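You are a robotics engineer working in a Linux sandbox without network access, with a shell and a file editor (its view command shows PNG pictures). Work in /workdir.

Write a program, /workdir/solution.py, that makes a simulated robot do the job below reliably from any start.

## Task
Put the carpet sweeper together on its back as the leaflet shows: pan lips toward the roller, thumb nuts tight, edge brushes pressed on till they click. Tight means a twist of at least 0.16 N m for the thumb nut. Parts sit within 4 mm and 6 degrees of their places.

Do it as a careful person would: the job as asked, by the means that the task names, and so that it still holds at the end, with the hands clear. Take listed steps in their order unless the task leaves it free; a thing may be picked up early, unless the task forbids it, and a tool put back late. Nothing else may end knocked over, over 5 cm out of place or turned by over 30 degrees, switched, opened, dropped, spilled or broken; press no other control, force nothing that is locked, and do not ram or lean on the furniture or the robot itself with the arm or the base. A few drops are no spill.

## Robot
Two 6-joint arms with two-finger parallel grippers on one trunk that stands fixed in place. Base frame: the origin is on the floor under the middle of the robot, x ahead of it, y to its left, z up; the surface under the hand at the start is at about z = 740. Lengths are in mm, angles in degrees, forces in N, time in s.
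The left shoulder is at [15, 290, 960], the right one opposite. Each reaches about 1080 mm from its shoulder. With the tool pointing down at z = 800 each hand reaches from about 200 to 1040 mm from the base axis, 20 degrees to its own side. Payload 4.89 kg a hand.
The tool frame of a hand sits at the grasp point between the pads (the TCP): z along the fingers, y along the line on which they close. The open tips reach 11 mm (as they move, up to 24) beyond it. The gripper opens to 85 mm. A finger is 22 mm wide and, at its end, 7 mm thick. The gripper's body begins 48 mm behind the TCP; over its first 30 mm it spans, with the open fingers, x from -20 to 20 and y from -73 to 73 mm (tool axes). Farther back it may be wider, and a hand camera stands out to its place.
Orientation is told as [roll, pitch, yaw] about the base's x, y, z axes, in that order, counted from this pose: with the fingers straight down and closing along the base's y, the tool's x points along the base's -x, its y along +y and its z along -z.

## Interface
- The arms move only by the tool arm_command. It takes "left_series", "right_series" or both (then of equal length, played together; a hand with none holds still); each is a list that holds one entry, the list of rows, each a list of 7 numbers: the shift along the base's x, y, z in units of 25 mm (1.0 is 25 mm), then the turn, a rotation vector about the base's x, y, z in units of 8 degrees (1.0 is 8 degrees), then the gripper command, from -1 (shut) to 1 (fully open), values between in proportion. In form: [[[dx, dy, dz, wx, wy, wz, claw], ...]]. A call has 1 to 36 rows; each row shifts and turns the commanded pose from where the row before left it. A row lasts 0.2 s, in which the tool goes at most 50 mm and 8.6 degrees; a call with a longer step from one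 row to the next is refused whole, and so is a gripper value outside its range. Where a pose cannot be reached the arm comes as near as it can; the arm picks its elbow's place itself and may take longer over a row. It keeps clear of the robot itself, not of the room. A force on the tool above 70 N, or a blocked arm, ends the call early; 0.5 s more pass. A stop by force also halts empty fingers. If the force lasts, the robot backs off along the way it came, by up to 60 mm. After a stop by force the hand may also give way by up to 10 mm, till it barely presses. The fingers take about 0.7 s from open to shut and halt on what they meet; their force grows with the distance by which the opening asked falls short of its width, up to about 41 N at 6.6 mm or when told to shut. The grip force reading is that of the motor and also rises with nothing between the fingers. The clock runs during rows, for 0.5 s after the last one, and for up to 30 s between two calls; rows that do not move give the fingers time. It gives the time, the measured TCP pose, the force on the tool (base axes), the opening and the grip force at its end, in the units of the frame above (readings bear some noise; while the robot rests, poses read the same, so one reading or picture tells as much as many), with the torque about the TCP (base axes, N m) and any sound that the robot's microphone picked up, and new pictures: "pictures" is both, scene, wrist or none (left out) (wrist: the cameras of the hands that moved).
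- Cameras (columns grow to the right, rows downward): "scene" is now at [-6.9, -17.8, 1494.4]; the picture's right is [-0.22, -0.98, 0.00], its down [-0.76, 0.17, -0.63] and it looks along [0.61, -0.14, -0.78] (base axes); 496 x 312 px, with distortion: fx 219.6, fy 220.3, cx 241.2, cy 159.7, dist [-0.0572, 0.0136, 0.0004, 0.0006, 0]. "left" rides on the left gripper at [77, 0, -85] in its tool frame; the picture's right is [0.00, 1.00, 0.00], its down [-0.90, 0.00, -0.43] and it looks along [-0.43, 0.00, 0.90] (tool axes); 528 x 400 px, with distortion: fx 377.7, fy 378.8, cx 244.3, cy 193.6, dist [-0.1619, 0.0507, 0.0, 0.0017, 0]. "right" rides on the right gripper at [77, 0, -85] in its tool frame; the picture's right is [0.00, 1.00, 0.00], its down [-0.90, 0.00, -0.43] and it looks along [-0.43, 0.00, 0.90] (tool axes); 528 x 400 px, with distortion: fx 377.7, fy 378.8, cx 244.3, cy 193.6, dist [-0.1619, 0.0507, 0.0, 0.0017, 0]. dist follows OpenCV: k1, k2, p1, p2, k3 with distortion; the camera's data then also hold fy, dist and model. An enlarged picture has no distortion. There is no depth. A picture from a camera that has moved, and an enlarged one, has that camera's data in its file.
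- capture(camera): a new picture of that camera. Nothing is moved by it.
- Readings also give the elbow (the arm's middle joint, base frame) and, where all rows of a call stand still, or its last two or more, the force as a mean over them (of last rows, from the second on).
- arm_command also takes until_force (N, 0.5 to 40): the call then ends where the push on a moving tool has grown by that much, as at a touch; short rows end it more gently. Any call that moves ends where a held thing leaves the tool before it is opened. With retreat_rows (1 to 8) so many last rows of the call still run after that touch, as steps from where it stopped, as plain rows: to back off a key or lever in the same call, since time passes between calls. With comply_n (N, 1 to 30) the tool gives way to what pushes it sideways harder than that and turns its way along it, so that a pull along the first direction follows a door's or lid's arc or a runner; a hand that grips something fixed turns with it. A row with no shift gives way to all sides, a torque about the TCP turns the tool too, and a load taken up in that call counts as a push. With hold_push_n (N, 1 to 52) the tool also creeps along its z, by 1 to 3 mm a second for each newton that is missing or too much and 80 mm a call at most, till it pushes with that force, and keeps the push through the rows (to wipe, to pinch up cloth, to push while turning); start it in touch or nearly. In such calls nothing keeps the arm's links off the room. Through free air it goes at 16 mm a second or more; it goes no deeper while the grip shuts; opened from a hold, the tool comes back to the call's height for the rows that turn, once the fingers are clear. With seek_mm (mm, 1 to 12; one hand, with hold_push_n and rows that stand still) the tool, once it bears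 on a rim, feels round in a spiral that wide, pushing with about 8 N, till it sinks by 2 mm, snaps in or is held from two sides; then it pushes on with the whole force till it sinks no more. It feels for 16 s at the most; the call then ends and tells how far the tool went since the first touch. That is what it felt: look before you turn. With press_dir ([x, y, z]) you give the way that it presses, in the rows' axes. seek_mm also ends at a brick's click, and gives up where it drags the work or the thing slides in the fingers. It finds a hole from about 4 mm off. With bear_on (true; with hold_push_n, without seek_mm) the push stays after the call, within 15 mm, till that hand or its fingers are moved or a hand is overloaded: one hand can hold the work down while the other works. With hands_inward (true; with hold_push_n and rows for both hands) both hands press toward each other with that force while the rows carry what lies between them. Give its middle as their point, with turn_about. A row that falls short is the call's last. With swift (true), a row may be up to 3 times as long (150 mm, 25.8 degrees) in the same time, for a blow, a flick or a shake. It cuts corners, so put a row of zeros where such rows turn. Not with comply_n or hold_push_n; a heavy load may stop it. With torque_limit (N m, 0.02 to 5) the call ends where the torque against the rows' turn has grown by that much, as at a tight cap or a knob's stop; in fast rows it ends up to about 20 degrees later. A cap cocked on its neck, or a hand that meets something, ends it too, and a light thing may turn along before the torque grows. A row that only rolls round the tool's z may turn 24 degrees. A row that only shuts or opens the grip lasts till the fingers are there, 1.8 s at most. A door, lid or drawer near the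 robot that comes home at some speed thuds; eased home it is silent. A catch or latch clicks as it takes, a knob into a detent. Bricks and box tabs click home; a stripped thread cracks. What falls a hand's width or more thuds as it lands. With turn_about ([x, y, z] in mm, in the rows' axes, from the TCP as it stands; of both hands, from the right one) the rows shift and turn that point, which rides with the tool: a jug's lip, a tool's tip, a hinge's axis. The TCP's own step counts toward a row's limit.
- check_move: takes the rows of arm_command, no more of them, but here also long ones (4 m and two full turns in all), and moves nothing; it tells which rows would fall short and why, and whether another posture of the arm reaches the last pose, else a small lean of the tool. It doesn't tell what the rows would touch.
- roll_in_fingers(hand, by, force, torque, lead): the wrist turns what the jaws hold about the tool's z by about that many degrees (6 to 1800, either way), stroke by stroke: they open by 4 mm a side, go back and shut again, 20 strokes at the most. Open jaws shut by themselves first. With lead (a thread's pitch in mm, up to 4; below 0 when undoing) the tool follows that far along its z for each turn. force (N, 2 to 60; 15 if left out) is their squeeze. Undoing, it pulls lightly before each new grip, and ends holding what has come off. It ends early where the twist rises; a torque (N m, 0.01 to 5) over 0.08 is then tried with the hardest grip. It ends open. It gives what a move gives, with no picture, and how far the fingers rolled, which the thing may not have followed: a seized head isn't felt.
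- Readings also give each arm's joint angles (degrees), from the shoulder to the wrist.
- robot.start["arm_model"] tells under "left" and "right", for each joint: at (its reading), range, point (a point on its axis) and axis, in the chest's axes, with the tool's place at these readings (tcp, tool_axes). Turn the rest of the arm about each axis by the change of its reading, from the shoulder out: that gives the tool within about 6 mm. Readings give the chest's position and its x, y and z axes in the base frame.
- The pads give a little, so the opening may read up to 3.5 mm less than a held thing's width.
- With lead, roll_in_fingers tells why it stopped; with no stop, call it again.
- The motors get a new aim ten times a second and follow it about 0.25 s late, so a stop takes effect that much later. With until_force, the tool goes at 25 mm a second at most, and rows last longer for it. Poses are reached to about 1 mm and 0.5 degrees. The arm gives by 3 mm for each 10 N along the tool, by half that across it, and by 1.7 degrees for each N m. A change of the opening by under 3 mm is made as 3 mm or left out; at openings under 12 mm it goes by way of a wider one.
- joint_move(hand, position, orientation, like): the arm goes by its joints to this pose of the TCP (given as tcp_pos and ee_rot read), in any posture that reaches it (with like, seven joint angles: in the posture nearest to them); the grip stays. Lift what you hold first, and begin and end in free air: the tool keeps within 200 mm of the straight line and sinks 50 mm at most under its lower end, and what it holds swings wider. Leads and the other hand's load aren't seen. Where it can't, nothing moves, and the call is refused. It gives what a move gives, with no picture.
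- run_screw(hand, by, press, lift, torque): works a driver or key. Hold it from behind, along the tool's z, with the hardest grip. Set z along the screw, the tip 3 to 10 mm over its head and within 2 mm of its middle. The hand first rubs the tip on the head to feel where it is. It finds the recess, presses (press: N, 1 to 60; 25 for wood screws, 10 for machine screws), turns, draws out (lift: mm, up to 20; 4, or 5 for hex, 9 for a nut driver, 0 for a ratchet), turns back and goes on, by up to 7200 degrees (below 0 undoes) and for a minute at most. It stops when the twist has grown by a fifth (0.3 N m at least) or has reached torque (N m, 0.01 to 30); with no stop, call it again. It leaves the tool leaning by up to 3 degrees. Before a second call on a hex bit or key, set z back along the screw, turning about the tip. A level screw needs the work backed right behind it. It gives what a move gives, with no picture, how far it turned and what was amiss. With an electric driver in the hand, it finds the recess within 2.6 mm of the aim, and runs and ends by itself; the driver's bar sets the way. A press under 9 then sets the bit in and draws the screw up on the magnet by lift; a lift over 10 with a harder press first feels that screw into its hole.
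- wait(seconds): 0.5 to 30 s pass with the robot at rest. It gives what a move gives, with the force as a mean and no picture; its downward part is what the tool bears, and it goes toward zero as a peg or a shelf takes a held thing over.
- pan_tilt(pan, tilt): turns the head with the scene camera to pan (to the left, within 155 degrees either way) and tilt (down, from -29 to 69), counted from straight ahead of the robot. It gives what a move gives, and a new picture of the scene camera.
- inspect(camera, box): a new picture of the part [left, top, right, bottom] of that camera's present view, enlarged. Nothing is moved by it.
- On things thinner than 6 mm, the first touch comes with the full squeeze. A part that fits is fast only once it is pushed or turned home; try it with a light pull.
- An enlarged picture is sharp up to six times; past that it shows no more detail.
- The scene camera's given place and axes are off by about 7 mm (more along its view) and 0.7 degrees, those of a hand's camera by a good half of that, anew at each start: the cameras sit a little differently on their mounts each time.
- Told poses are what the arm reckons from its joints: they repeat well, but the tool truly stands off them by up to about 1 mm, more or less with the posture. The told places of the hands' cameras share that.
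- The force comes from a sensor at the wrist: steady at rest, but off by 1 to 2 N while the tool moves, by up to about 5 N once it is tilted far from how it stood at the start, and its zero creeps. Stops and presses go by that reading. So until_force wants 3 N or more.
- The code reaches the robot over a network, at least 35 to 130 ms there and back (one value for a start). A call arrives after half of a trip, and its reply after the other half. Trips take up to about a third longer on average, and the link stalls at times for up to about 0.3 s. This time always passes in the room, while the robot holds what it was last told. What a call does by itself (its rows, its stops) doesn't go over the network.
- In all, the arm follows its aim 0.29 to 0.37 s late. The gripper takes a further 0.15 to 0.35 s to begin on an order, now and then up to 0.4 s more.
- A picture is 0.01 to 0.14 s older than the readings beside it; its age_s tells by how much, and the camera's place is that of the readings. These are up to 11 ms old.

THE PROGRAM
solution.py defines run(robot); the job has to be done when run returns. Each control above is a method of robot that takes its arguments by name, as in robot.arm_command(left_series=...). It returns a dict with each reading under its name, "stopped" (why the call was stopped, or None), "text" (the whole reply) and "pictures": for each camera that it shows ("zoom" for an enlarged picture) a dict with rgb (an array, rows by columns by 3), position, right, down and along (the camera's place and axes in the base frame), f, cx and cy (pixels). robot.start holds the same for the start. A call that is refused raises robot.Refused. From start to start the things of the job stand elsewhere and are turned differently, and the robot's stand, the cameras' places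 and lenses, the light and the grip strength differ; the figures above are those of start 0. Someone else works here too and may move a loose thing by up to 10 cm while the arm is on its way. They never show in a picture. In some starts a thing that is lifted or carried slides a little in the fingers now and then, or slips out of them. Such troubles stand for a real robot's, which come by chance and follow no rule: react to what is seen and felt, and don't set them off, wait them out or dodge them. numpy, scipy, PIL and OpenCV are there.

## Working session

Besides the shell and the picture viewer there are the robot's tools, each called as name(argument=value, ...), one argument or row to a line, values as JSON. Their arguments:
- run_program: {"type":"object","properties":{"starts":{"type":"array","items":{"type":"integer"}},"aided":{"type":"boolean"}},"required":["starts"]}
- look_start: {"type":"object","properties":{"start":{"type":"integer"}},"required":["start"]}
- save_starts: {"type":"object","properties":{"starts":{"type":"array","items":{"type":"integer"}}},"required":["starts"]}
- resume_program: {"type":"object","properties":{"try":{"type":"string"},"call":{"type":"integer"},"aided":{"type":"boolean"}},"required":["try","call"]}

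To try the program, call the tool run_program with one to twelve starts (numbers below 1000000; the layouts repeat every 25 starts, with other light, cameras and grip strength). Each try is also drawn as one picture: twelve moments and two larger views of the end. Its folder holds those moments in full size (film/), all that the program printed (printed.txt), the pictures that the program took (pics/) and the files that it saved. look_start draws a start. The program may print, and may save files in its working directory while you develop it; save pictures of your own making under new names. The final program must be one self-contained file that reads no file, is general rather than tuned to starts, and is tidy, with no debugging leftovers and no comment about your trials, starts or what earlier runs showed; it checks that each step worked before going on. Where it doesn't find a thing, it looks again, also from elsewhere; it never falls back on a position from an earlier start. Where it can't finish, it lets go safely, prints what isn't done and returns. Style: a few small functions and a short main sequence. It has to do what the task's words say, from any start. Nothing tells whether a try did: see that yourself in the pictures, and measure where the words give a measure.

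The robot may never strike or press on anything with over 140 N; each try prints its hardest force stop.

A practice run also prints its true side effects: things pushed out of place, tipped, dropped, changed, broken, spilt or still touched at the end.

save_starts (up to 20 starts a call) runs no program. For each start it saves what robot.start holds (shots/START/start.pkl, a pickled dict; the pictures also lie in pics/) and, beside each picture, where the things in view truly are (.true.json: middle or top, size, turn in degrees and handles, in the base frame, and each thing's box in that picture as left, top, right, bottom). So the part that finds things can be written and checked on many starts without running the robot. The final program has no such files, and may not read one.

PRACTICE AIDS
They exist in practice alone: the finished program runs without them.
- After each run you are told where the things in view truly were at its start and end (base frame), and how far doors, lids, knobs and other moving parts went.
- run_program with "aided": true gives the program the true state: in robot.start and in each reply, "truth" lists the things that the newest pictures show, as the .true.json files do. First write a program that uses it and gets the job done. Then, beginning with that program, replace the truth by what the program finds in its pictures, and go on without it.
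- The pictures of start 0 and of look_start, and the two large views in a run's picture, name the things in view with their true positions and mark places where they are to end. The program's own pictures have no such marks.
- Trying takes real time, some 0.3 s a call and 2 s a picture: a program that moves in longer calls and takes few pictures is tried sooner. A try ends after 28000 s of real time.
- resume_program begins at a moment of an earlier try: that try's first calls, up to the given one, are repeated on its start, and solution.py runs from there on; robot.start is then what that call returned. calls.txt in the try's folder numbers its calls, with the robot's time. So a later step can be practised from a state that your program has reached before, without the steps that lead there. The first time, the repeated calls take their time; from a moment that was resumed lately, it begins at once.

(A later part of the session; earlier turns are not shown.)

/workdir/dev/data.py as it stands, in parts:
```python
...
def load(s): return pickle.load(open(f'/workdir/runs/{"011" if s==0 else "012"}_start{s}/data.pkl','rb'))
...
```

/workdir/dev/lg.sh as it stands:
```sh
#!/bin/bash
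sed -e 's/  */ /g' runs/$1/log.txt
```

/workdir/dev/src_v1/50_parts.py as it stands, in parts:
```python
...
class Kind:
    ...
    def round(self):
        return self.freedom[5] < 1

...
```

run_program(
  starts=[3,14,18,10,6,9,5,8],
  aided=true,
)

```text
start 3: the program ran to its end; ended at 1567 s after 541 calls; force stops 0; side effects: none; picture: runs/018_start3/film.png
truly, at the start (base frame, mm): dust pan middle [728.0, -113.0, 769.0], turned -78.0 degrees; dust pan middle [638.0, -132.0, 769.0], turned -78.0 degrees; brush roller middle [548.0, -147.0, 780.0], turned -78.0 degrees; sweeper wheel middle [583.0, 531.0, 780.0], turned -78.0 degrees; sweeper wheel middle [604.0, 434.0, 780.0], turned -78.0 degrees; sweeper wheel middle [500.0, 513.0, 780.0], turned -78.0 degrees; sweeper wheel middle [521.0, 415.0, 780.0], turned -78.0 degrees; axle cover middle [422.0, 445.0, 760.0], turned 12.0 degrees; axle cover middle [344.0, 427.0, 760.0], turned 12.0 degrees; wiper strip middle [471.0, -169.0, 767.0], turned -78.0 degrees; thumb nut middle [435.0, 277.0, 755.0], turned -134.0 degrees; thumb nut middle [564.0, 369.0, 755.0], turned -128.0 degrees; thumb nut middle [516.0, 357.0, 755.0], turned 114.0 degrees; thumb nut middle [312.0, 295.0, 751.0], turned -81.0 degrees; edge brush middle [423.0, -48.0, 763.0], turned -16.0 degrees; edge brush middle [453.0, 158.0, 763.0], turned 101.0 degrees
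truly, at the end (base frame, mm): dust pan middle [650.0, 176.0, 773.0], turned -78.0 degrees; dust pan middle [529.0, 149.0, 773.0], turned 103.0 degrees; brush roller middle [589.0, 163.0, 783.0], turned -78.0 degrees; sweeper wheel middle [532.0, 255.0, 783.0], turned -78.0 degrees; sweeper wheel middle [603.0, 271.0, 783.0], turned -77.0 degrees; sweeper wheel middle [577.0, 55.0, 783.0], turned -78.0 degrees; sweeper wheel middle [647.0, 70.0, 783.0], turned -77.0 degrees; axle cover middle [612.0, 63.0, 794.0], turned 102.0 degrees; axle cover middle [567.0, 264.0, 794.0], turned -78.0 degrees; wiper strip middle [682.0, 183.0, 791.0], turned -78.0 degrees; thumb nut middle [694.0, 81.0, 802.0], turned -106.0 degrees; thumb nut middle [530.0, 45.0, 802.0], turned -51.0 degrees; thumb nut middle [649.0, 282.0, 802.0], turned 30.0 degrees; thumb nut middle [485.0, 246.0, 802.0], turned 15.0 degrees; edge brush middle [664.0, 29.0, 795.0], turned 75.0 degrees; edge brush middle [578.0, 9.0, 795.0], turned -169.0 degrees
The sweeper is put together.
fitted 18 mishaps 0 real 4917

start 14: the program ran to its end; ended at 1533 s after 519 calls; force stops 0; side effects: none; picture: runs/018_start14/film.png
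truly, at the start (base frame, mm): dust pan middle [748.0, -363.0, 768.0], turned 55.0 degrees; dust pan middle [599.0, -343.0, 769.0], turned -90.0 degrees; brush roller middle [509.0, -339.0, 780.0], turned -90.0 degrees; sweeper wheel middle [685.0, 317.0, 780.0], turned -90.0 degrees; sweeper wheel middle [685.0, 217.0, 780.0], turned -90.0 degrees; sweeper wheel middle [600.0, 317.0, 780.0], turned -90.0 degrees; sweeper wheel middle [600.0, 217.0, 780.0], turned -90.0 degrees; axle cover middle [510.0, 266.0, 760.0], turned 0.0 degrees; axle cover middle [430.0, 265.0, 760.0], turned 0.0 degrees; wiper strip middle [429.0, -345.0, 767.0], turned -90.0 degrees; thumb nut middle [475.0, 126.0, 755.0], turned -90.0 degrees; thumb nut middle [697.0, 146.0, 755.0], turned -106.0 degrees; thumb nut middle [373.0, 116.0, 751.0], turned -94.0 degrees; thumb nut middle [418.0, 43.0, 755.0], turned -123.0 degrees; edge brush middle [412.0, -20.0, 763.0], turned 143.0 degrees; edge brush middle [491.0, -113.0, 763.0], turned 82.0 degrees
truly, at the end (base frame, mm): dust pan middle [554.0, -44.0, 773.0], turned 90.0 degrees; dust pan middle [675.0, -44.0, 773.0], turned -90.0 degrees; brush roller middle [614.0, -44.0, 783.0], turned -90.0 degrees; sweeper wheel middle [578.0, -148.0, 783.0], turned -90.0 degrees; sweeper wheel middle [650.0, 59.0, 783.0], turned -90.0 degrees; sweeper wheel middle [578.0, 58.0, 783.0], turned -90.0 degrees; sweeper wheel middle [651.0, -147.0, 783.0], turned -90.0 degrees; axle cover middle [613.0, 60.0, 794.0], turned 90.0 degrees; axle cover middle [615.0, -146.0, 794.0], turned -90.0 degrees; wiper strip middle [710.0, -43.0, 791.0], turned -90.0 degrees; thumb nut middle [699.0, -146.0, 802.0], turned -96.0 degrees; thumb nut middle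 [531.0, -147.0, 802.0], turned 148.0 degrees; thumb nut middle [530.0, 59.0, 802.0], turned -74.0 degrees; thumb nut middle [698.0, 60.0, 802.0], turned -130.0 degrees; edge brush middle [658.0, 104.0, 795.0], turned 83.0 degrees; edge brush middle [570.0, 104.0, 795.0], turned 171.0 degrees
The sweeper is put together.
fitted 18 mishaps 0 real 5175

start 18: the program ran to its end; ended at 1688 s after 597 calls; force stops 0; side effects: none; picture: runs/018_start18/film.png
truly, at the start (base frame, mm): dust pan middle [646.0, -524.0, 767.0], turned 150.0 degrees; dust pan middle [505.0, -436.0, 769.0], turned -102.0 degrees; brush roller middle [418.0, -412.0, 780.0], turned -102.0 degrees; sweeper wheel middle [734.0, 189.0, 780.0], turned -102.0 degrees; sweeper wheel middle [713.0, 91.0, 780.0], turned -102.0 degrees; sweeper wheel middle [651.0, 207.0, 780.0], turned -102.0 degrees; sweeper wheel middle [630.0, 109.0, 780.0], turned -102.0 degrees; axle cover middle [552.0, 178.0, 760.0], turned -12.0 degrees; axle cover middle [474.0, 195.0, 760.0], turned -12.0 degrees; wiper strip middle [338.0, -400.0, 767.0], turned -102.0 degrees; thumb nut middle [613.0, 51.0, 755.0], turned -56.0 degrees; thumb nut middle [505.0, 64.0, 755.0], turned 106.0 degrees; thumb nut middle [416.0, 178.0, 751.0], turned 173.0 degrees; thumb nut middle [388.0, 80.0, 751.0], turned -110.0 degrees; edge brush middle [451.0, -87.0, 763.0], turned 46.0 degrees; edge brush middle [332.0, -251.0, 763.0], turned 152.0 degrees
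truly, at the end (base frame, mm): dust pan middle [525.0, -134.0, 773.0], turned 78.0 degrees; dust pan middle [645.0, -160.0, 773.0], turned -102.0 degrees; brush roller middle [585.0, -146.0, 783.0], turned -103.0 degrees; sweeper wheel middle [643.0, -53.0, 783.0], turned -102.0 degrees; sweeper wheel middle [528.0, -239.0, 783.0], turned -102.0 degrees; sweeper wheel middle [572.0, -38.0, 783.0], turned -103.0 degrees; sweeper wheel middle [598.0, -255.0, 783.0], turned -102.0 degrees; axle cover middle [607.0, -46.0, 794.0], turned 77.0 degrees; axle cover middle [564.0, -247.0, 794.0], turned 78.0 degrees; wiper strip middle [678.0, -167.0, 791.0], turned -102.0 degrees; thumb nut middle [690.0, -64.0, 802.0], turned -154.0 degrees; thumb nut middle [645.0, -265.0, 802.0], turned -41.0 degrees; thumb nut middle [481.0, -229.0, 802.0], turned 170.0 degrees; thumb nut middle [526.0, -28.0, 802.0], turned 38.0 degrees; edge brush middle [511.0, -282.0, 795.0], turned 137.0 degrees; edge brush middle [596.0, -301.0, 795.0], turned -117.0 degrees
The sweeper is put together.
fitted 18 mishaps 3 real 5306

start 10: the program ran to its end; ended at 1567 s after 525 calls; force stops 0; side effects: none; picture: runs/018_start10/film.png
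truly, at the start (base frame, mm): dust pan middle [689.0, -436.0, 769.0], turned 74.0 degrees; dust pan middle [572.0, -390.0, 769.0], turned -94.0 degrees; brush roller middle [482.0, -378.0, 780.0], turned -94.0 degrees; sweeper wheel middle [708.0, 262.0, 780.0], turned -94.0 degrees; sweeper wheel middle [701.0, 162.0, 780.0], turned -94.0 degrees; sweeper wheel middle [624.0, 268.0, 780.0], turned -94.0 degrees; sweeper wheel middle [616.0, 168.0, 780.0], turned -94.0 degrees; axle cover middle [530.0, 225.0, 760.0], turned -4.0 degrees; axle cover middle [450.0, 230.0, 760.0], turned -4.0 degrees; wiper strip middle [401.0, -378.0, 767.0], turned -94.0 degrees; thumb nut middle [607.0, 113.0, 755.0], turned 78.0 degrees; thumb nut middle [397.0, 15.0, 755.0], turned 26.0 degrees; thumb nut middle [419.0, 76.0, 755.0], turned 86.0 degrees; thumb nut middle [386.0, 120.0, 746.0], turned -167.0 degrees; edge brush middle [477.0, -98.0, 763.0], turned -32.0 degrees; edge brush middle [336.0, -355.0, 752.0], turned -110.0 degrees
truly, at the end (base frame, mm): dust pan middle [548.0, -87.0, 773.0], turned 86.0 degrees; dust pan middle [672.0, -96.0, 773.0], turned -94.0 degrees; brush roller middle [610.0, -92.0, 783.0], turned -94.0 degrees; sweeper wheel middle [653.0, 8.0, 783.0], turned -94.0 degrees; sweeper wheel middle [567.0, -192.0, 783.0], turned -94.0 degrees; sweeper wheel middle [582.0, 14.0, 783.0], turned -94.0 degrees; sweeper wheel middle [639.0, -196.0, 783.0], turned -94.0 degrees; axle cover middle [603.0, -194.0, 794.0], turned -94.0 degrees; axle cover middle [618.0, 11.0, 794.0], turned -94.0 degrees; wiper strip middle [705.0, -98.0, 791.0], turned -94.0 degrees; thumb nut middle [534.0, 17.0, 802.0], turned -18.0 degrees; thumb nut middle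 [519.0, -188.0, 802.0], turned -53.0 degrees; thumb nut middle [687.0, -200.0, 802.0], turned 28.0 degrees; thumb nut middle [701.0, 5.0, 802.0], turned -167.0 degrees; edge brush middle [556.0, -236.0, 795.0], turned 58.0 degrees; edge brush middle [577.0, 59.0, 795.0], turned 119.0 degrees
The sweeper is put together.
fitted 18 mishaps 0 real 4766

start 6: the program ran to its end; ended at 1542 s after 513 calls; force stops 0; side effects: none; picture: runs/018_start6/film.png
truly, at the start (base frame, mm): dust pan middle [789.0, -332.0, 766.0], turned 16.0 degrees; dust pan middle [610.0, -323.0, 769.0], turned -87.0 degrees; brush roller middle [519.0, -323.0, 780.0], turned -87.0 degrees; sweeper wheel middle [663.0, 341.0, 780.0], turned -87.0 degrees; sweeper wheel middle [669.0, 241.0, 780.0], turned -87.0 degrees; sweeper wheel middle [579.0, 336.0, 780.0], turned -87.0 degrees; sweeper wheel middle [584.0, 237.0, 780.0], turned -87.0 degrees; axle cover middle [491.0, 282.0, 760.0], turned 3.0 degrees; axle cover middle [411.0, 277.0, 760.0], turned 3.0 degrees; wiper strip middle [439.0, -332.0, 767.0], turned -87.0 degrees; thumb nut middle [358.0, 143.0, 746.0], turned -60.0 degrees; thumb nut middle [476.0, 116.0, 755.0], turned 16.0 degrees; thumb nut middle [432.0, 99.0, 755.0], turned 1.0 degrees; thumb nut middle [409.0, 55.0, 755.0], turned -91.0 degrees; edge brush middle [394.0, -7.0, 763.0], turned 43.0 degrees; edge brush middle [472.0, -57.0, 763.0], turned 132.0 degrees
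truly, at the end (base frame, mm): dust pan middle [672.0, -19.0, 773.0], turned -87.0 degrees; dust pan middle [549.0, -25.0, 773.0], turned 93.0 degrees; brush roller middle [610.0, -22.0, 783.0], turned -87.0 degrees; sweeper wheel middle [568.0, 79.0, 783.0], turned -87.0 degrees; sweeper wheel middle [651.0, -123.0, 783.0], turned -87.0 degrees; sweeper wheel middle [641.0, 83.0, 783.0], turned -87.0 degrees; sweeper wheel middle [580.0, -127.0, 783.0], turned -87.0 degrees; axle cover middle [605.0, 81.0, 794.0], turned 93.0 degrees; axle cover middle [616.0, -126.0, 794.0], turned -87.0 degrees; wiper strip middle [705.0, -17.0, 791.0], turned -87.0 degrees; thumb nut middle [699.0, -120.0, 802.0], turned -73.0 degrees; thumb nut middle [521.0, 77.0, 802.0], turned 6.0 degrees; thumb nut middle [689.0, 85.0, 802.0], turned -4.0 degrees; thumb nut middle [532.0, -129.0, 802.0], turned -132.0 degrees; edge brush middle [646.0, 128.0, 795.0], turned 134.0 degrees; edge brush middle [574.0, -172.0, 795.0], turned -134.0 degrees
The sweeper is put together.
fitted 18 mishaps 0 real 5123

start 9: the program ran to its end; ended at 2303 s after 972 calls; force stops 0; side effects: none; picture: runs/018_start9/film.png
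truly, at the start (base frame, mm): dust pan middle [818.0, -301.0, 769.0], turned 82.0 degrees; dust pan middle [681.0, -271.0, 769.0], turned -89.0 degrees; brush roller middle [590.0, -268.0, 780.0], turned -89.0 degrees; sweeper wheel middle [755.0, 391.0, 780.0], turned -89.0 degrees; sweeper wheel middle [758.0, 291.0, 780.0], turned -89.0 degrees; sweeper wheel middle [670.0, 389.0, 780.0], turned -89.0 degrees; sweeper wheel middle [673.0, 289.0, 780.0], turned -89.0 degrees; axle cover middle [581.0, 337.0, 760.0], turned 1.0 degrees; axle cover middle [501.0, 336.0, 760.0], turned 1.0 degrees; wiper strip middle [510.0, -274.0, 767.0], turned -89.0 degrees; thumb nut middle [732.0, 224.0, 755.0], turned -124.0 degrees; thumb nut middle [444.0, 271.0, 746.0], turned 32.0 degrees; thumb nut middle [516.0, 195.0, 755.0], turned -155.0 degrees; thumb nut middle [472.0, 118.0, 755.0], turned -54.0 degrees; edge brush middle [517.0, 16.0, 763.0], turned -106.0 degrees; edge brush middle [449.0, -185.0, 752.0], turned -100.0 degrees
truly, at the end (base frame, mm): dust pan middle [628.0, 29.0, 773.0], turned 91.0 degrees; dust pan middle [750.0, 31.0, 773.0], turned -89.0 degrees; brush roller middle [690.0, 29.0, 783.0], turned -89.0 degrees; sweeper wheel middle [656.0, -74.0, 783.0], turned -89.0 degrees; sweeper wheel middle [724.0, 134.0, 783.0], turned -89.0 degrees; sweeper wheel middle [652.0, 132.0, 783.0], turned -89.0 degrees; sweeper wheel middle [728.0, -72.0, 783.0], turned -89.0 degrees; axle cover middle [688.0, 133.0, 794.0], turned 91.0 degrees; axle cover middle [692.0, -72.0, 794.0], turned 91.0 degrees; wiper strip middle [785.0, 33.0, 791.0], turned -89.0 degrees; thumb nut middle [604.0, 131.0, 802.0], turned 91.0 degrees; thumb nut middle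 [772.0, 135.0, 802.0], turned 15.0 degrees; thumb nut middle [608.0, -74.0, 802.0], turned -170.0 degrees; thumb nut middle [776.0, -71.0, 802.0], turned -67.0 degrees; edge brush middle [737.0, -117.0, 795.0], turned -44.0 degrees; edge brush middle [649.0, -119.0, 795.0], turned -104.0 degrees
TIMEOUT
fitted 17 mishaps 15 real 6505

start 5: the program ran to its end; ended at 1523 s after 509 calls; force stops 0; side effects: none; picture: runs/018_start5/film.png
truly, at the start (base frame, mm): dust pan middle [764.0, -246.0, 766.0], turned -11.0 degrees; dust pan middle [590.0, -252.0, 769.0], turned -91.0 degrees; brush roller middle [500.0, -245.0, 780.0], turned -91.0 degrees; sweeper wheel middle [695.0, 405.0, 780.0], turned -91.0 degrees; sweeper wheel middle [693.0, 305.0, 780.0], turned -91.0 degrees; sweeper wheel middle [611.0, 407.0, 780.0], turned -91.0 degrees; sweeper wheel middle [608.0, 307.0, 780.0], turned -91.0 degrees; axle cover middle [519.0, 360.0, 760.0], turned -1.0 degrees; axle cover middle [439.0, 362.0, 760.0], turned -1.0 degrees; wiper strip middle [419.0, -248.0, 767.0], turned -91.0 degrees; thumb nut middle [691.0, 231.0, 755.0], turned -85.0 degrees; thumb nut middle [465.0, 225.0, 755.0], turned 87.0 degrees; thumb nut middle [483.0, 143.0, 755.0], turned 103.0 degrees; thumb nut middle [385.0, 287.0, 752.0], turned 167.0 degrees; edge brush middle [389.0, -99.0, 763.0], turned -179.0 degrees; edge brush middle [382.0, -182.0, 763.0], turned -75.0 degrees
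truly, at the end (base frame, mm): dust pan middle [674.0, 45.0, 773.0], turned -91.0 degrees; dust pan middle [552.0, 49.0, 773.0], turned 89.0 degrees; brush roller middle [614.0, 46.0, 783.0], turned -91.0 degrees; sweeper wheel middle [580.0, 150.0, 783.0], turned -91.0 degrees; sweeper wheel middle [652.0, 149.0, 783.0], turned -91.0 degrees; sweeper wheel middle [648.0, -57.0, 783.0], turned -91.0 degrees; sweeper wheel middle [576.0, -56.0, 783.0], turned -91.0 degrees; axle cover middle [616.0, 149.0, 794.0], turned 89.0 degrees; axle cover middle [611.0, -55.0, 794.0], turned -91.0 degrees; wiper strip middle [709.0, 45.0, 791.0], turned -91.0 degrees; thumb nut middle [532.0, 152.0, 802.0], turned -149.0 degrees; thumb nut middle [696.0, -58.0, 802.0], turned 83.0 degrees; thumb nut middle [700.0, 148.0, 802.0], turned 107.0 degrees; thumb nut middle [528.0, -54.0, 802.0], turned 146.0 degrees; edge brush middle [573.0, 196.0, 795.0], turned -169.0 degrees; edge brush middle [567.0, -100.0, 795.0], turned 15.0 degrees
The sweeper is put together.
fitted 18 mishaps 0 real 4987

start 8: the program ran to its end; ended at 1704 s after 587 calls; force stops 0; side effects: none; picture: runs/018_start8/film.png
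truly, at the start (base frame, mm): dust pan middle [860.0, -475.0, 767.0], turned 147.0 degrees; dust pan middle [699.0, -428.0, 769.0], turned -99.0 degrees; brush roller middle [610.0, -409.0, 780.0], turned -99.0 degrees; sweeper wheel middle [891.0, 210.0, 780.0], turned -99.0 degrees; sweeper wheel middle [875.0, 111.0, 780.0], turned -99.0 degrees; sweeper wheel middle [807.0, 223.0, 780.0], turned -99.0 degrees; sweeper wheel middle [791.0, 124.0, 780.0], turned -99.0 degrees; axle cover middle [710.0, 188.0, 760.0], turned -9.0 degrees; axle cover middle [631.0, 200.0, 760.0], turned -9.0 degrees; wiper strip middle [530.0, -402.0, 767.0], turned -99.0 degrees; thumb nut middle [653.0, 55.0, 755.0], turned -99.0 degrees; thumb nut middle [839.0, 45.0, 755.0], turned -65.0 degrees; thumb nut middle [782.0, 74.0, 755.0], turned 128.0 degrees; thumb nut middle [595.0, 83.0, 755.0], turned 62.0 degrees; edge brush middle [516.0, -128.0, 752.0], turned 47.0 degrees; edge brush middle [520.0, -269.0, 763.0], turned -42.0 degrees
truly, at the end (base frame, mm): dust pan middle [701.0, -125.0, 773.0], turned 81.0 degrees; dust pan middle [823.0, -145.0, 773.0], turned -99.0 degrees; brush roller middle [762.0, -136.0, 783.0], turned -99.0 degrees; sweeper wheel middle [814.0, -39.0, 783.0], turned -99.0 degrees; sweeper wheel middle [743.0, -27.0, 783.0], turned -99.0 degrees; sweeper wheel middle [711.0, -231.0, 783.0], turned -99.0 degrees; sweeper wheel middle [781.0, -242.0, 783.0], turned -99.0 degrees; axle cover middle [778.0, -33.0, 794.0], turned 81.0 degrees; axle cover middle [746.0, -236.0, 794.0], turned -99.0 degrees; wiper strip middle [856.0, -150.0, 791.0], turned -99.0 degrees; thumb nut middle [829.0, -250.0, 802.0], turned -111.0 degrees; thumb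 nut middle [663.0, -224.0, 802.0], turned 0.0 degrees; thumb nut middle [861.0, -47.0, 802.0], turned 26.0 degrees; thumb nut middle [696.0, -20.0, 802.0], turned -103.0 degrees; edge brush middle [742.0, 18.0, 795.0], turned 17.0 degrees; edge brush middle [782.0, -288.0, 795.0], turned 48.0 degrees
The sweeper is put together.
fitted 18 mishaps 2 real 5073
```

```bash
cd /workdir; cp -r dev/src dev/src_v3; dev/lg.sh 018_start9 | grep -v refine | awk '/DONE edge brush/{n++} n>=3' | cut -c1-210 | head -40
```

```text
1803/686 DONE edge brush [-44 -148 1.5]
1812/691 examine right v164 edge brush [92 -152.9 -38.6] -> () 
1832/704 survey v170 edge brush [87 -156 -31]t1
1842/709 examine right v172 edge brush [87.2 -156.5 -30.8] -> ([86.8 -156.2 -31.8 11 9.2 152.6]) err[41.7 -9.6 -34.8] tilt0
1842/709 plan Plan(195,right,edge brush,part[86.8 -156.2 -31.8 0 14.3 102],grasp[-7.3 0 14 0 0 0],seat[-44 148 1.5 0 0 90])
1847/711 * r touch [86.1 -151.1 34.7 0.2 14.4 102.1] w 38.40 F [0.3 -0.1 0.8]
1848/712 * r touch [86.1 -151.1 34.7 0.2 14.4 102] w 38.40 F [0.3 -0.3 0.7]
1848/712 MISHAP something is in the fingers' way right [86.1 -151.1 34.7 0.2 14.4 102] w 38.40
1871/726 survey v178 edge brush [93 -159 -41]t116 [-44 148 2]t0
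1876/730 examine left v180 edge brush [-44 148 1.5] -> () 
1888/735 examine right v182 edge brush [93.1 -159.2 -41.3] -> ([88 -156.4 -33.9 9.6 10.1 152.3]) err[42.9 -9.7 -36.9] tilt0
1888/735 plan Plan(183,right,edge brush,part[88 -156.4 -33.9 0 13.9 108.4],grasp[-7.8 0 16 0 0 0],seat[-44 148 1.5 0 0 90])
1894/737 * r touch [87.4 -153.2 21.1 0.2 13.9 108.6] w 38.00 F [2 -0.6 -0.1]
1896/738 * r touch [87.4 -153.2 21.2 0.2 13.9 108.6] w 38.00 F [2 -0.9 0.3]
1896/738 MISHAP something is in the fingers' way right [87.4 -153.2 21.2 0.2 13.9 108.6] w 38.00
1918/752 survey v188 edge brush [96 -157 -41]t124 [-44 148 2]t0
1923/756 examine left v190 edge brush [-44 148 1.5] -> () 
1935/761 examine right v192 edge brush [95.8 -157.2 -41.1] -> ([87 -155.6 -34.2 8.1 3.6 148.5]) err[42.9 -9 -37.2] tilt0
1935/761 plan Plan(283,right,edge brush,part[87 -155.6 -34.2 0 8.8 82.1],grasp[-7.5 0 16.2 0 0 0],seat[-44 148 1.5 0 0 90])
1940/763 * r touch [87.9 -155 34.3 0 9.1 82] w 38.00 F [0.4 -1 1]
1941/764 * r touch [87.9 -155 34.3 -0.1 9.1 82] w 38.00 F [0.9 -0.7 0.9]
1941/764 MISHAP something is in the fingers' way right [87.9 -155 34.3 -0.1 9.1 82] w 38.00
1963/778 survey v198 edge brush [91 -152 -35]t87 [-44 148 2]t0
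1968/782 examine left v200 edge brush [-44 148 1.5] -> () 
1974/786 examine left v202 edge brush [90.9 -152.4 -34.8] -> ([44.3 -148.3 4.1 5.2 -0.6 -163.7]) err[0.7 -1.1 2.5] tilt0
1994/799 survey v208 edge brush [93 -152 -41]t99
2000/803 examine right v210 edge brush [93.4 -152.3 -40.6] -> ([88.1 -156.4 -35.3 8.7 6.2 141]) err[44 -9.8 -38.4] tilt0
2000/803 plan Plan(246,right,edge brush,part[88.1 -156.4 -35.3 0 10.7 86.1],grasp[-7.8 0 17.3 0 0 0],seat[-44 148 1.5 0 0 90])
2005/805 * r touch [89 -154.3 31.9 -0.1 10.7 86.2] w 38.00 F [1.5 -0.6 0.5]
2006/806 * r touch [89.6 -154.1 30.8 -0.1 10.7 86.2] w 38.00 F [2.5 -0.3 -1]
2007/807 * r touch [89.7 -154.1 30.4 -0.1 10.7 86.2] w 38.00 F [2.1 -0.5 -1]
2007/807 MISHAP something is in the fingers' way right [89.7 -154.1 30.4 -0.1 10.7 86.2] w 38.00
2029/821 survey v216 edge brush [88 -157 -31]t2 [64 -133 13]t33 [-44 148 2]t0
2035/825 examine left v218 edge brush [-44 148 1.5] -> () 
2046/830 examine right v220 edge brush [87.5 -156.9 -30.7] -> ([88.6 -156.5 -35.6 8.7 8.5 152.6]) err[44.5 -9.8 -38.7] tilt0
2046/830 plan Plan(262,right,edge brush,part[88.6 -156.5 -35.6 0 12.2 106.6],grasp[-4.7 0 18.4 0 0 0],seat[-44 148 1.5 0 0 90])
2052/832 * r touch [86 -148.6 34.6 -0.1 12.3 106.6] w 38.40 F [0.7 -1 0.3]
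2053/833 * r touch [86 -148.6 34.6 -0.1 12.2 106.5] w 38.40 F [1 -0.6 0.1]
2053/833 MISHAP something is in the fingers' way right [86 -148.6 34.6 -0.1 12.2 106.5] w 38.40
2077/847 survey v226 edge brush [93 -159 -41]t119 [64 -133 13]t33 [-44 148 2]t0
```

```bash
cd /workdir; for s in 9 18 8; do echo == $s; dev/lg.sh 018_start$s | grep "MISHAP\|FAILED" | cut -c1-150; done
```

```text
== 9
255/134 MISHAP the wiper strip is not in its seat right [93.3 1.7 82.8 0.3 0.1 -39.9] w 85.20
325/183 MISHAP the wiper strip is not in its seat left [93.9 1.7 83.4 0.1 -0.2 -40] w 85.20
1438/490 MISHAP the edge brush is not in its seat right [43.8 -147.4 86.2 0 -0.1 50.2] w 85.20
1641/597 MISHAP something is in the fingers' way right [87.4 -156.8 4.3 0.1 8.8 51.9] w 38.00
1687/623 MISHAP the edge brush is not between the fingers right [-194.1 -132.9 -18 0 -0.2 0.2] w 0.00
1848/712 MISHAP something is in the fingers' way right [86.1 -151.1 34.7 0.2 14.4 102] w 38.40
1896/738 MISHAP something is in the fingers' way right [87.4 -153.2 21.2 0.2 13.9 108.6] w 38.00
1941/764 MISHAP something is in the fingers' way right [87.9 -155 34.3 -0.1 9.1 82] w 38.00
2007/807 MISHAP something is in the fingers' way right [89.7 -154.1 30.4 -0.1 10.7 86.2] w 38.00
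2053/833 MISHAP something is in the fingers' way right [86 -148.6 34.6 -0.1 12.2 106.5] w 38.40
2101/859 MISHAP something is in the fingers' way right [86.4 -153.2 34.6 0 10.9 87.2] w 38.00
2164/891 MISHAP something is in the fingers' way right [78.9 -167 34.7 0.1 -9 51.7] w 38.00
2206/917 MISHAP something is in the fingers' way right [88 -153.6 34.5 0.1 11.2 89.9] w 37.60
2253/944 MISHAP something is in the fingers' way right [89.3 -155.1 15.3 0 11.2 35.9] w 37.60
2298/970 MISHAP something is in the fingers' way right [88.7 -155.2 29.2 0.2 -10.7 -84.9] w 37.60
== 18
396/216 MISHAP stopped in row 4 (left hand): the held thing left the tool; left [-101.5 351.7 31.7 0.4 -0.2 -89.9] w 26.40
1102/362 MISHAP stopped in row 15 (left hand): the held thing left the tool; left [-202.7 166.9 90.7 -0.3 35.5 73.7] w 0.00
1431/463 MISHAP stopped in row 7 (right hand): the held thing left the tool; right [-80.5 -15.1 90.3 -0.6 0.4 30.5] w 0.00
== 8
132/68 MISHAP something is in the fingers' way right [188.2 -326.6 6.9 -3.6 2.5 -23.7] w 68.40
962/363 MISHAP the arm does not reach left [69.4 109.3 91.1 0.2 -0.2 -9.7] w 32.00
```

```bash
cd /workdir; dev/lg.sh 018_start9 | grep -v refine | awk '/DONE thumb nut/{n++} n>=4' | cut -c1-190 | head -26; python3 dev/vw.py 018_start9 171 172 201
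```

```text
1396/467 DONE thumb nut [-84 103 9]
1408/472 examine right v114 edge brush [-192.3 -70.3 -30.9] -> ([-191.9 -69.6 -31.5 1.2 0 160]) 
1408/472 plan Plan(2,right,edge brush,part[-191.9 -69.6 -31.5 0 0 0],grasp[0 0 13 0 0 30],seat[44 -148 1.5 0 0 60])
1416/475 took edge brush w 27.20
1420/477 in_hand v114 [0 0 0 0 0 0] 
1423/479 * r touch [44.6 -147.9 22 0.1 -0.2 89.9] w 27.60 F [1.5 -0.4 0.6]
1424/480 * r touch [44.4 -147.8 22 0.1 -0.2 89.9] w 27.60 F [1 -0.3 0.9]
1424/480 insert True [0.4 0.2 7.5]
1438/490 seen_at v118 [89 -156 -36.6 3.9 2 90] 
1438/490 MISHAP the edge brush is not in its seat right [43.8 -147.4 86.2 0 -0.1 50.2] w 85.20
1460/504 survey v124 edge brush [-246 -208 -37]t78 [-173 -10 -30]t4 [-144 45 -31]t2 [92 -156 -38]t121 [114 -160 -45]t112 [44 -148 2]t0
1470/509 examine right v126 edge brush [44 -148 1.5] -> () 
1476/513 examine right v128 edge brush [-173.2 -9.6 -30.3] -> ([-172.6 -9.8 -31.7 1.2 0.8 28.4]) err[0.3 -0.9 -2.8] tilt0
1476/513 plan Plan(5,right,edge brush,part[-172.6 -9.8 -31.7 0 0 0],grasp[0 0 13.2 0 0 30],seat[44 -148 1.5 0 0 60])
1485/516 took edge brush w 27.60
1490/518 in_hand v128 [0 0 0 0 0 0] 
1493/520 * r touch [43.9 -147.6 15.4 0.2 0 90] w 27.60 F [1 0.1 1.3]
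1493/520 insert True [-0.1 0.4 0.7]
1501/526 seen_at v130 [47.5 -148.1 0.4 -13.2 1 90] err[3.4 -0.4 -3.7] tilt0
1508/528 * l touch [0.3 115 26.5 0.1 0.2 0] w 0.00 F [-0.3 -0.4 0.9]
1509/529 * l touch [0.2 115.1 26.5 0 0.1 0] w 0.00 F [0.2 -0.3 1.3]
1509/529 touch -0.74
1511/530 * l [0.2 115.1 26.2 0.1 0 0] w 0.00 F [-5.3 1.2 20.1]
1520/534 * r [46.3 -148.4 19.3 -0.7 -0.1 90.1] w 27.20 F [-4.6 -2.5 19.4]
1522/535 * r [46.3 -148.4 19.2 -0.6 -0.1 90.1] w 27.20 F [-9.2 -3.5 27.7]
1524/536 * r [46.1 -148.4 19 -0.8 -0.1 90.1] w 27.20 F [-11.9 -4.2 35.8]
```

View /workdir/dev/v.png

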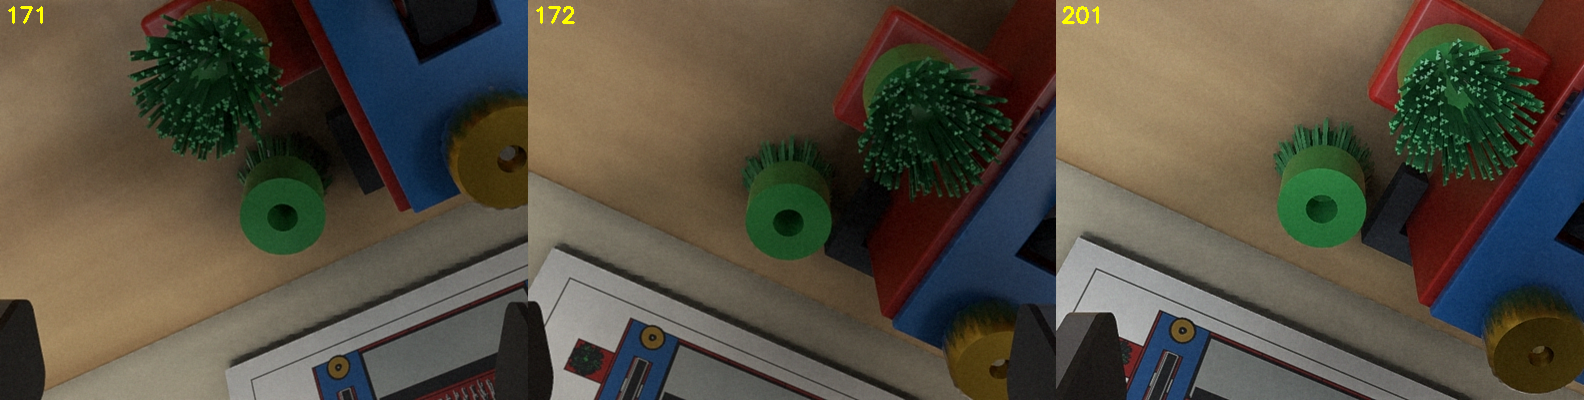

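```bash
cd /workdir; python3 dev/vw.py 018_start9 114 115 130; grep -h -B3 "seen_at" runs/018*/log.txt runs/016*/log.txt | grep -B3 "edge brush" | grep insert | tr -s ' ' | cut -d' ' -f6 | tr -d ']' | tr '\n' ' '; echo; grep -h "took edge" runs/018*/log.txt | awk '{print $NF}' | tr '\n' ' '
```

```text
2.1 -2 -2.1 3.8 0.4 1.5 2.2 2.5 2.7 2.7 -0.1 0.8 1.1 -1 2.4 -1.2 0.2 2.2 1.6 -1.5 1 0.7 2.6 2.8 -0.4 2.3 0.6 7.5 0.7 2.3 -0.6 2.6 2.5 2.2 2 1.9 -0.1 1.5 2.8 1.8 0.8 2.2 1.9 0.5 1.3 0 1.2 
28.00 28.40 28.40 22.00 26.80 28.40 28.40 28.00 28.40 28.00 27.50 27.50 28.00 27.20 21.60 28.00 27.30 28.30 27.30 22.10 28.30 27.50 27.30 27.50 27.50 28.40 27.90 27.90 28.40 27.20 28.30 27.90 22.00 28.30 27.20 27.60 28.00 21.60 26.80 28.00 
```

View /workdir/dev/v.png

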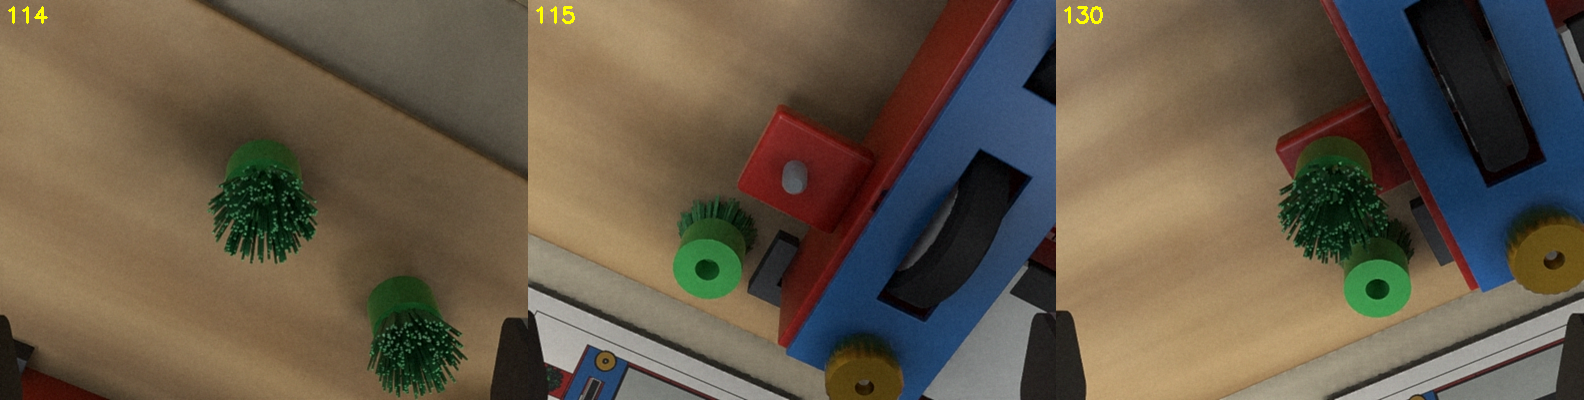

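```bash
cd /workdir; dev/lg.sh 018_start9 | grep -v refine | awk '/DONE brush roller/{n++} /DONE wiper/{exit} n>=1' | cut -c1-190 | head -40; echo; dev/lg.sh 018_start8 | grep -v refine | grep -B7 -A4 "does not reach" | cut -c1-290
```

```text
198/97 DONE brush roller [0 0 -10]
204/101 examine right v36 wiper strip [-187 -300.3 -30.2] -> ([-187.1 -298.3 -27.2 0.4 -0.1 90],[-187.1 -298.3 -27.2 -89.6 -0.1 90]) err[-0.9 0.3 -2.3] tilt0
204/101 plan Plan(6,right,wiper strip,part[-187.1 -298.3 -27.2 0 0 90],grasp[0 0 28.4 0 0 0],seat[95.2 0 -2 0 0 90])
214/104 took wiper strip w 2.80
219/106 in_hand v36 [0 0 0 0 0 0] 
222/108 * r touch [95.3 0.9 41.7 0 -0.2 90] w 2.80 F [0.7 1.9 -0.7]
223/109 * r touch [95.4 1 41.2 0 -0.1 90.1] w 2.80 F [0.8 0.7 -0.8]
225/111 * r touch [96 -0.1 42.6 0 -0.2 90] w 2.80 F [0.5 1.7 -0.3]
226/112 * r touch [96.1 0.5 41.8 -0.1 0.1 90] w 2.80 F [0.7 0.6 0.7]
227/113 * r touch [96 0.5 41.8 -0.1 0.1 90] w 2.80 F [0.4 1.3 0.6]
229/115 * r touch [95.7 0.8 40.5 -0.1 0 90] w 2.80 F [0.2 1.1 -0.8]
231/116 * r touch [95.7 1 39.6 -0.1 0 90] w 2.80 F [0.1 0.6 -0.5]
233/118 * r touch [95.5 1.1 39.2 0.4 0 89.9] w 2.80 F [1.4 1.3 -0.8]
234/119 * r touch [95.6 1 39.3 0.4 0 89.9] w 2.80 F [1.3 1.1 -0.6]
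236/121 * r touch [94.2 -0.7 40.2 -0.2 0.1 90.2] w 2.80 F [1.1 1.1 -0.6]
237/122 * r touch [93.9 -0.6 39.1 -0.2 0 90.2] w 2.80 F [1.6 0.6 -1]
238/123 * r touch [93.9 -0.5 38 -0.2 0 90.2] w 2.80 F [0.7 -0.2 -0.1]
240/124 * r touch [93.8 -0.3 37.7 -0.2 -0.1 90.1] w 2.80 F [0 0.2 0.7]
240/124 insert True [-1.3 -0.2 11.3]
255/134 seen_at v40 [94.9 -2.9 5 -2.9 8.3 89.7] err[0.7 -0.2 -2.1] tilt8
255/134 MISHAP the wiper strip is not in its seat right [93.3 1.7 82.8 0.3 0.1 -39.9] w 85.20
276/148 survey v46 wiper strip [89 -12 17]t6
276/148 survey v46 wiper strip lying flat
282/152 examine left v48 wiper strip [89 -11.6 16.5] -> ([95.2 -6.1 6.2 -2.8 8.2 89.7],[95.2 -6.1 6.2 87.2 8.2 89.7]) err[1.1 -2.7 0.6] tilt8
282/152 plan Plan(15,left,wiper strip,part[95.2 -6.1 6.2 -2.8 8.2 89.7],grasp[0 0 28.4 0 0 0],seat[95.2 0 -2 0 0 90])
290/156 took wiper strip w 2.80
293/158 in_hand v48 [0 0 0 0 0 0] 
295/160 * l touch [94.9 0 40.5 -0.1 0 90.1] w 2.80 F [0.5 -0.9 0.9]
296/161 * l touch [95.1 -0.2 39.6 -0.1 0.1 90.1] w 2.80 F [0.2 -0.4 0]
299/163 * l touch [95.9 0.7 39.3 0.4 0 90.1] w 2.80 F [1 -0.1 0.8]
300/164 * l touch [96 0.6 39.2 0.5 0 90] w 2.80 F [0 -0.7 0.7]
302/166 * l touch [95.4 0 39.3 -0.5 -0.1 89.9] w 2.80 F [-0.2 -1.3 1.2]
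303/167 * l touch [95.4 0.1 39.3 -0.5 -0.1 89.9] w 2.80 F [-0.5 -1.4 1.6]
305/169 * l touch [95.5 1.9 38.8 0.4 -0.2 90.3] w 2.80 F [0.8 -0.6 1.3]
306/170 * l touch [95.4 1.7 38.9 0.3 0.2 90.3] w 2.80 F [0.5 -0.6 -0.2]
308/172 * l touch [94 -0.2 37.7 -0.5 0.2 90] w 2.80 F [1.8 -0.7 0.4]
310/173 * l touch [94.4 -0.3 37.5 0 0.1 90] w 2.80 F [0.9 -0.2 0.8]
310/173 insert True [-0.8 -0.4 11.1]
325/183 seen_at v52 [94.1 2.2 4.6 5.9 -5.5 90.4] err[-1.2 -0.5 -1] tilt9
325/183 MISHAP the wiper strip is not in its seat left [93.9 1.7 83.4 0.1 -0.2 -40] w 85.20

941/350 took thumb nut w 22.80
947/353 in_hand v91 [-0.6 0 -0.1 -0.4 0 0] err[-1.1 0 -0.3] tilt0
950/355 * l touch [83.1 102.7 36.1 -0.2 -12.4 -0.2] w 22.80 F [0.7 1.3 0.1]
951/356 * l touch [83.1 102.6 36.1 0 -12.3 0.1] w 22.80 F [0.8 1.5 0.1]
951/356 insert True [-0.5 -0.4 4.9]
958/362 seen_at v93 [84.3 102.7 13.3 0.7 -1 0] err[0 -0.7 -1.8] tilt0
962/363 * l left hand out of reach, approached as far as the arm can: row 4 (row 4: joint 3 at its end (1 is at the shoulder); short by 5.0 mm and 3.0 degrees) [69.4 109.3 91.1 0.2 -0.2 -9.7] w 32.00 F [0.3 0.6 -0.3]
962/363 MISHAP the arm does not reach left [69.4 109.3 91.1 0.2 -0.2 -9.7] w 32.00
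963/364 * l left hand out of reach, approached as far as the arm can: row 3 (row 3: joint 3 at its end (1 is at the shoulder); short by 11.0 mm and 0.0 degrees) [67.1 110.2 110.8 0 -0.6 -9.7] w 32.00 F [0.8 0.6 -0.6]
983/377 survey v99 thumb nut [-199 188 -33]t29 [87 99 11]t35 [105 80 -33]t28 [131 125 -42]t39 [138 93 -42]t44 [-106 -234 -12]t99 [-94 -271 -33]t29
996/382 examine left v101 thumb nut [86.9 99.3 10.8] -> () err[2.5 -4.1 -4.3] tilt0
1010/387 examine right v103 thumb nut [105.1 80.4 -32.6] -> ([83.5 102.8 14 1.8 -0.2 147.5]) err[-0.5 -0.1 -0.8] tilt0
```

```bash
cd /workdir; for k in "dust pan" "brush roller" "wiper" "wheel" "axle cover" "thumb nut"; do echo -n "$k: "; cat runs/018*/log.txt | awk -v k="$k" '/ took /{on=index($0,"took " k)>0} on&&/ insert /{gsub(/\]/,""); printf "%s ", $NF}' ; echo; done; echo touches; for s in 3 14 18 9; do dev/lg.sh 018_start$s | grep -B12 screw_on | grep " touch -\?[0-9]" | awk '{printf "%s ", $NF}'; echo; done; grep -h "tilt1[0-9][0-9]" runs/018*/log.txt | tr -s ' ' | cut -c1-150 | head -5; cat runs/018*/log.txt | grep -o "heard: [a-z ,]*" | sort | uniq -c; grep -h "snap" runs/018*/log.txt | awk '{printf "%s/%s ", $(NF-4), $NF}'; dev/lg.sh 018_start3 | grep -B14 -m1 screw_on | cut -c1-330
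```

```text
dust pan: -0.3 0 0.1 0.2 -0.3 0.6 0.3 0.4 -0.1 0.4 2 0.9 0.5 0.2 -0.1 -0.5 
brush roller: 7.4 8.5 9.4 8.3 9 7.9 10.2 8.8 
wiper: 0.5 -0.3 -0.4 0.4 -0.5 3 0.2 11.3 11.1 -0.3 
wheel: 2.7 -0.5 0.7 -0.4 -0.1 -0.5 0.3 0.4 0.4 0.4 0.4 0.1 1.4 0.2 0.9 0 -0.3 0.5 1.6 0.6 -0.6 0.3 0 -0.8 0.3 -0.7 0 -0.9 -0.3 0.2 0.1 -0.2 
axle cover: 1.8 4.3 3.2 3.1 5.2 3.3 4.2 3.4 2.5 2.8 4.4 3.9 4.1 4.5 3 3.4 
thumb nut: 5.5 5 5.2 5.6 5.6 5.7 5 5.1 5.3 5.7 5.4 5.1 4.6 5.2 4.8 5.5 5.8 3.2 5.8 5.1 6.2 5.6 5 5.7 5.6 5.6 4.9 4.9 4.8 4.9 5.5 5.2 
touches
-0.30 -0.30 -0.10 -0.10 -0.30 -0.10 -0.30 -0.20 
0.21 -0.19 -0.09 -0.19 -0.29 -0.19 -0.29 -0.19 
0.97 0.87 0.58 0.58 0.58 0.58 1.07 0.97 
0.54 0.64 0.54 0.34 -0.84 -0.94 -0.64 -0.84 
     31 heard: snap 
      2 heard: thud 
28.00/19.7] 0.00/28.9] 28.40/36.1] 28.40/25.1] 28.00/35.9] 28.40/36.4] 28.40/33.4] 0.00/27.9] 27.50/29.9] 27.50/35.1] 28.00/22.1] 0.00/27.7] 27.90/27.7] 28.30/35.4] 0.00/27.9] 28.30/35.2] 27.50/28.5] 27.30/37.4] 27.50/33.6] 27.50/26.7] 28.40/18.2] 27.90/27.8] 27.50/34.4] 0.00/27.3] 27.20/27.2] 28.30/18.4] 27.90/27.2] 0.00/19.5] 27.20/42.1] 28.00/33.3] 27.60/28.6] 448/245 * l touch [85.3 -102.9 33.2 0 -1 -0.1] w 21.20 F [-0.6 0.2 0.4]
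448/245 insert True [-0.1 0.1 4.6]
455/251 refine thumb nut (v72,v73) 1 0.24
455/251 refine thumb nut (v72,v73) 15 0.26 0.26 0.26
455/251 seen_at v73 [84 -103.8 14.7 0.6 0 0] err[0.5 -0.7 0.6] tilt0
524/254 * l fingers rolled: 1080.0 | strokes: 7 [84.6 -102.9 33.2 -0.4 0.8 179.3] w 32.30 F [-0.2 -0.4 0]
593/256 * l fingers rolled: 1080.0 | strokes: 7 [84.4 -102.2 31.3 0.9 -0.2 179.6] w 32.30 F [-0.3 -0.2 -0.3]
611/258 * l fingers rolled: 1.0 | strokes: 2 | stopped: the twist at the wrist rose to the torque asked for [84.6 -103 30.8 0.1 0.2 -5.1] w 32.30 F [-0.1 -0.8 0.1]
616/261 * l touch [83.6 -102.9 38.9 0 0 0.1] w 0.00 F [-0.7 -1.1 1.3]
617/262 * l touch [83.6 -102.9 38.9 0 0 0.1] w 0.00 F [-0.1 -1 1.2]
617/262 touch -0.30
621/264 * l touch [0 -115.9 26.8 0 0 0.1] w 0.00 F [-0.5 -0.7 2.4]
622/265 * l touch [-0.1 -115.9 26.9 0 0 0.1] w 0.00 F [0.2 -1 1.7]
622/265 touch -0.30
622/265 screw_on None
```

```bash
cd /workdir; python3 - <<'E'
import pickle,glob
for s in (3,14,18,10,6,9,5,8):
    N=len(glob.glob(f'runs/018_start{s}/views/*.pkl')); T={}
    for n in range(N-16,N+1):
        for t in pickle.load(open(f'runs/018_start{s}/views/{n}.pkl','rb'))['truth'] or []:
            if t['name']=='thumb nut': T[tuple(round(c/30) for c in t['centre'])]=t['tilt']
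    print(s,list(T.values()))
E
grep -l "snap.* w 0.00" runs/018*/log.txt | tr '\n' ' '; grep -h -m1 -B9 "snap.* w 0.00" runs/018*/log.txt | tr -s ' ' | cut -c1-150 | head -32
```

```text
3 [0, 0, 0, 0, 0]
14 [0, 0, 0, 0]
18 [0, 0, 0, 0]
10 [0, 0, 0, 0]
6 [0, 0, 0, 0]
9 [0, 0, 0, 0]
5 [0, 0, 0, 0]
8 [0, 0, 0, 0]
runs/018_start10/log.txt runs/018_start14/log.txt runs/018_start18/log.txt runs/018_start3/log.txt runs/018_start6/log.txt runs/018_start8/log.txt 1330/411 seen_at v96 [44.5 147.8 4.6 -0.7 -0.6 54.1] 
1334/413 * r touch [-0.6 -116 26.4 -0.4 0.1 -0.1] w 0.00 F [0.1 0.7 2.1]
1335/414 * r touch [-0.3 -116 26.4 -0.3 0.1 -0.1] w 0.00 F [0.3 0.5 1.3]
1335/414 touch -0.87
1337/415 * r [-0.5 -116.2 26.1 0.2 -0.2 -0.1] w 0.00 F [-4.7 -1.5 19.8]
1353/422 * l touch [43 147 40.8 0 -0.2 0] w 0.00 F [-0.1 -0.3 0]
1354/423 * l touch [43.1 146.8 40.8 0 -0.2 0] w 0.00 F [-0.4 -0.3 -0.2]
1354/423 touch 1.10
1356/424 * l [43.8 146.9 40.3 -0.1 -0.4 0] w 0.00 F [-3.9 0.1 19.7]
1357/425 * l heard: snap [43.5 147 39.5 0 -0.3 0] w 0.00 F [-6.5 3.3 28.9]
--
1490/497 seen_at v110 [-42.8 147.8 3.6 -0.5 1.2 174.1] err[0.3 0.5 0.6] tilt0
1495/499 * r touch [0.2 -115.8 27.3 -0.1 0 -0.1] w 0.00 F [1.7 0.3 0.7]
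1496/500 * r touch [0.2 -115.8 27.3 -0.1 0 -0.1] w 0.00 F [1.6 0.2 0.9]
1496/500 touch 0.08
1498/501 * r [0.2 -115.7 27.1 -0.1 -0.1 -0.1] w 0.00 F [-3.8 -1.9 21.2]
1513/508 * l touch [-43.9 147.8 41.3 0.3 0.1 -0.2] w 0.00 F [1.5 -0.2 1.6]
1514/509 * l touch [-44 147.7 41.3 -0.1 0.1 0.1] w 0.00 F [0.9 0.2 0.6]
1514/509 touch 1.61
1516/510 * l [-43.4 147.3 41.2 0 0 0.2] w 0.00 F [-3.1 1.9 21]
1518/511 * l heard: snap [-43.9 147.6 40 0 0 0.1] w 0.00 F [-5 3.2 27.9]
--
1645/575 seen_at v134 [-44.3 148.4 3.8 -1.2 -0.7 58.9] 
1649/577 * r touch [-0.8 -116.1 28.1 -0.3 0.1 0.2] w 0.00 F [-0.2 0 2.3]
1650/578 * r touch [-0.8 -116.1 28.1 -0.2 0 0.2] w 0.00 F [-0.2 0 2.2]
1650/578 touch 0.87
1652/579 * r [-0.9 -116.2 27.9 0.3 -0.2 -0.1] w 0.00 F [-4.8 -1.3 19]
1668/586 * l touch [-45.1 147.5 42.2 0.1 0 -0.2] w 0.00 F [0.6 0.8 2.3]
1670/587 * l touch [-44.9 147.6 42.2 0.1 0 -0.2] w 0.00 F [0.4 0.7 1.6]
1670/587 touch 2.48
1671/588 * l [-44.5 147.3 41.9 0 -0.2 0.3] w 0.00 F [-2.5 2.8 19]
1673/589 * l heard: snap [-44.8 147.4 40.8 0 -0.1 0.3] w 0.00 F [-4.6 4.1 27.7]
```

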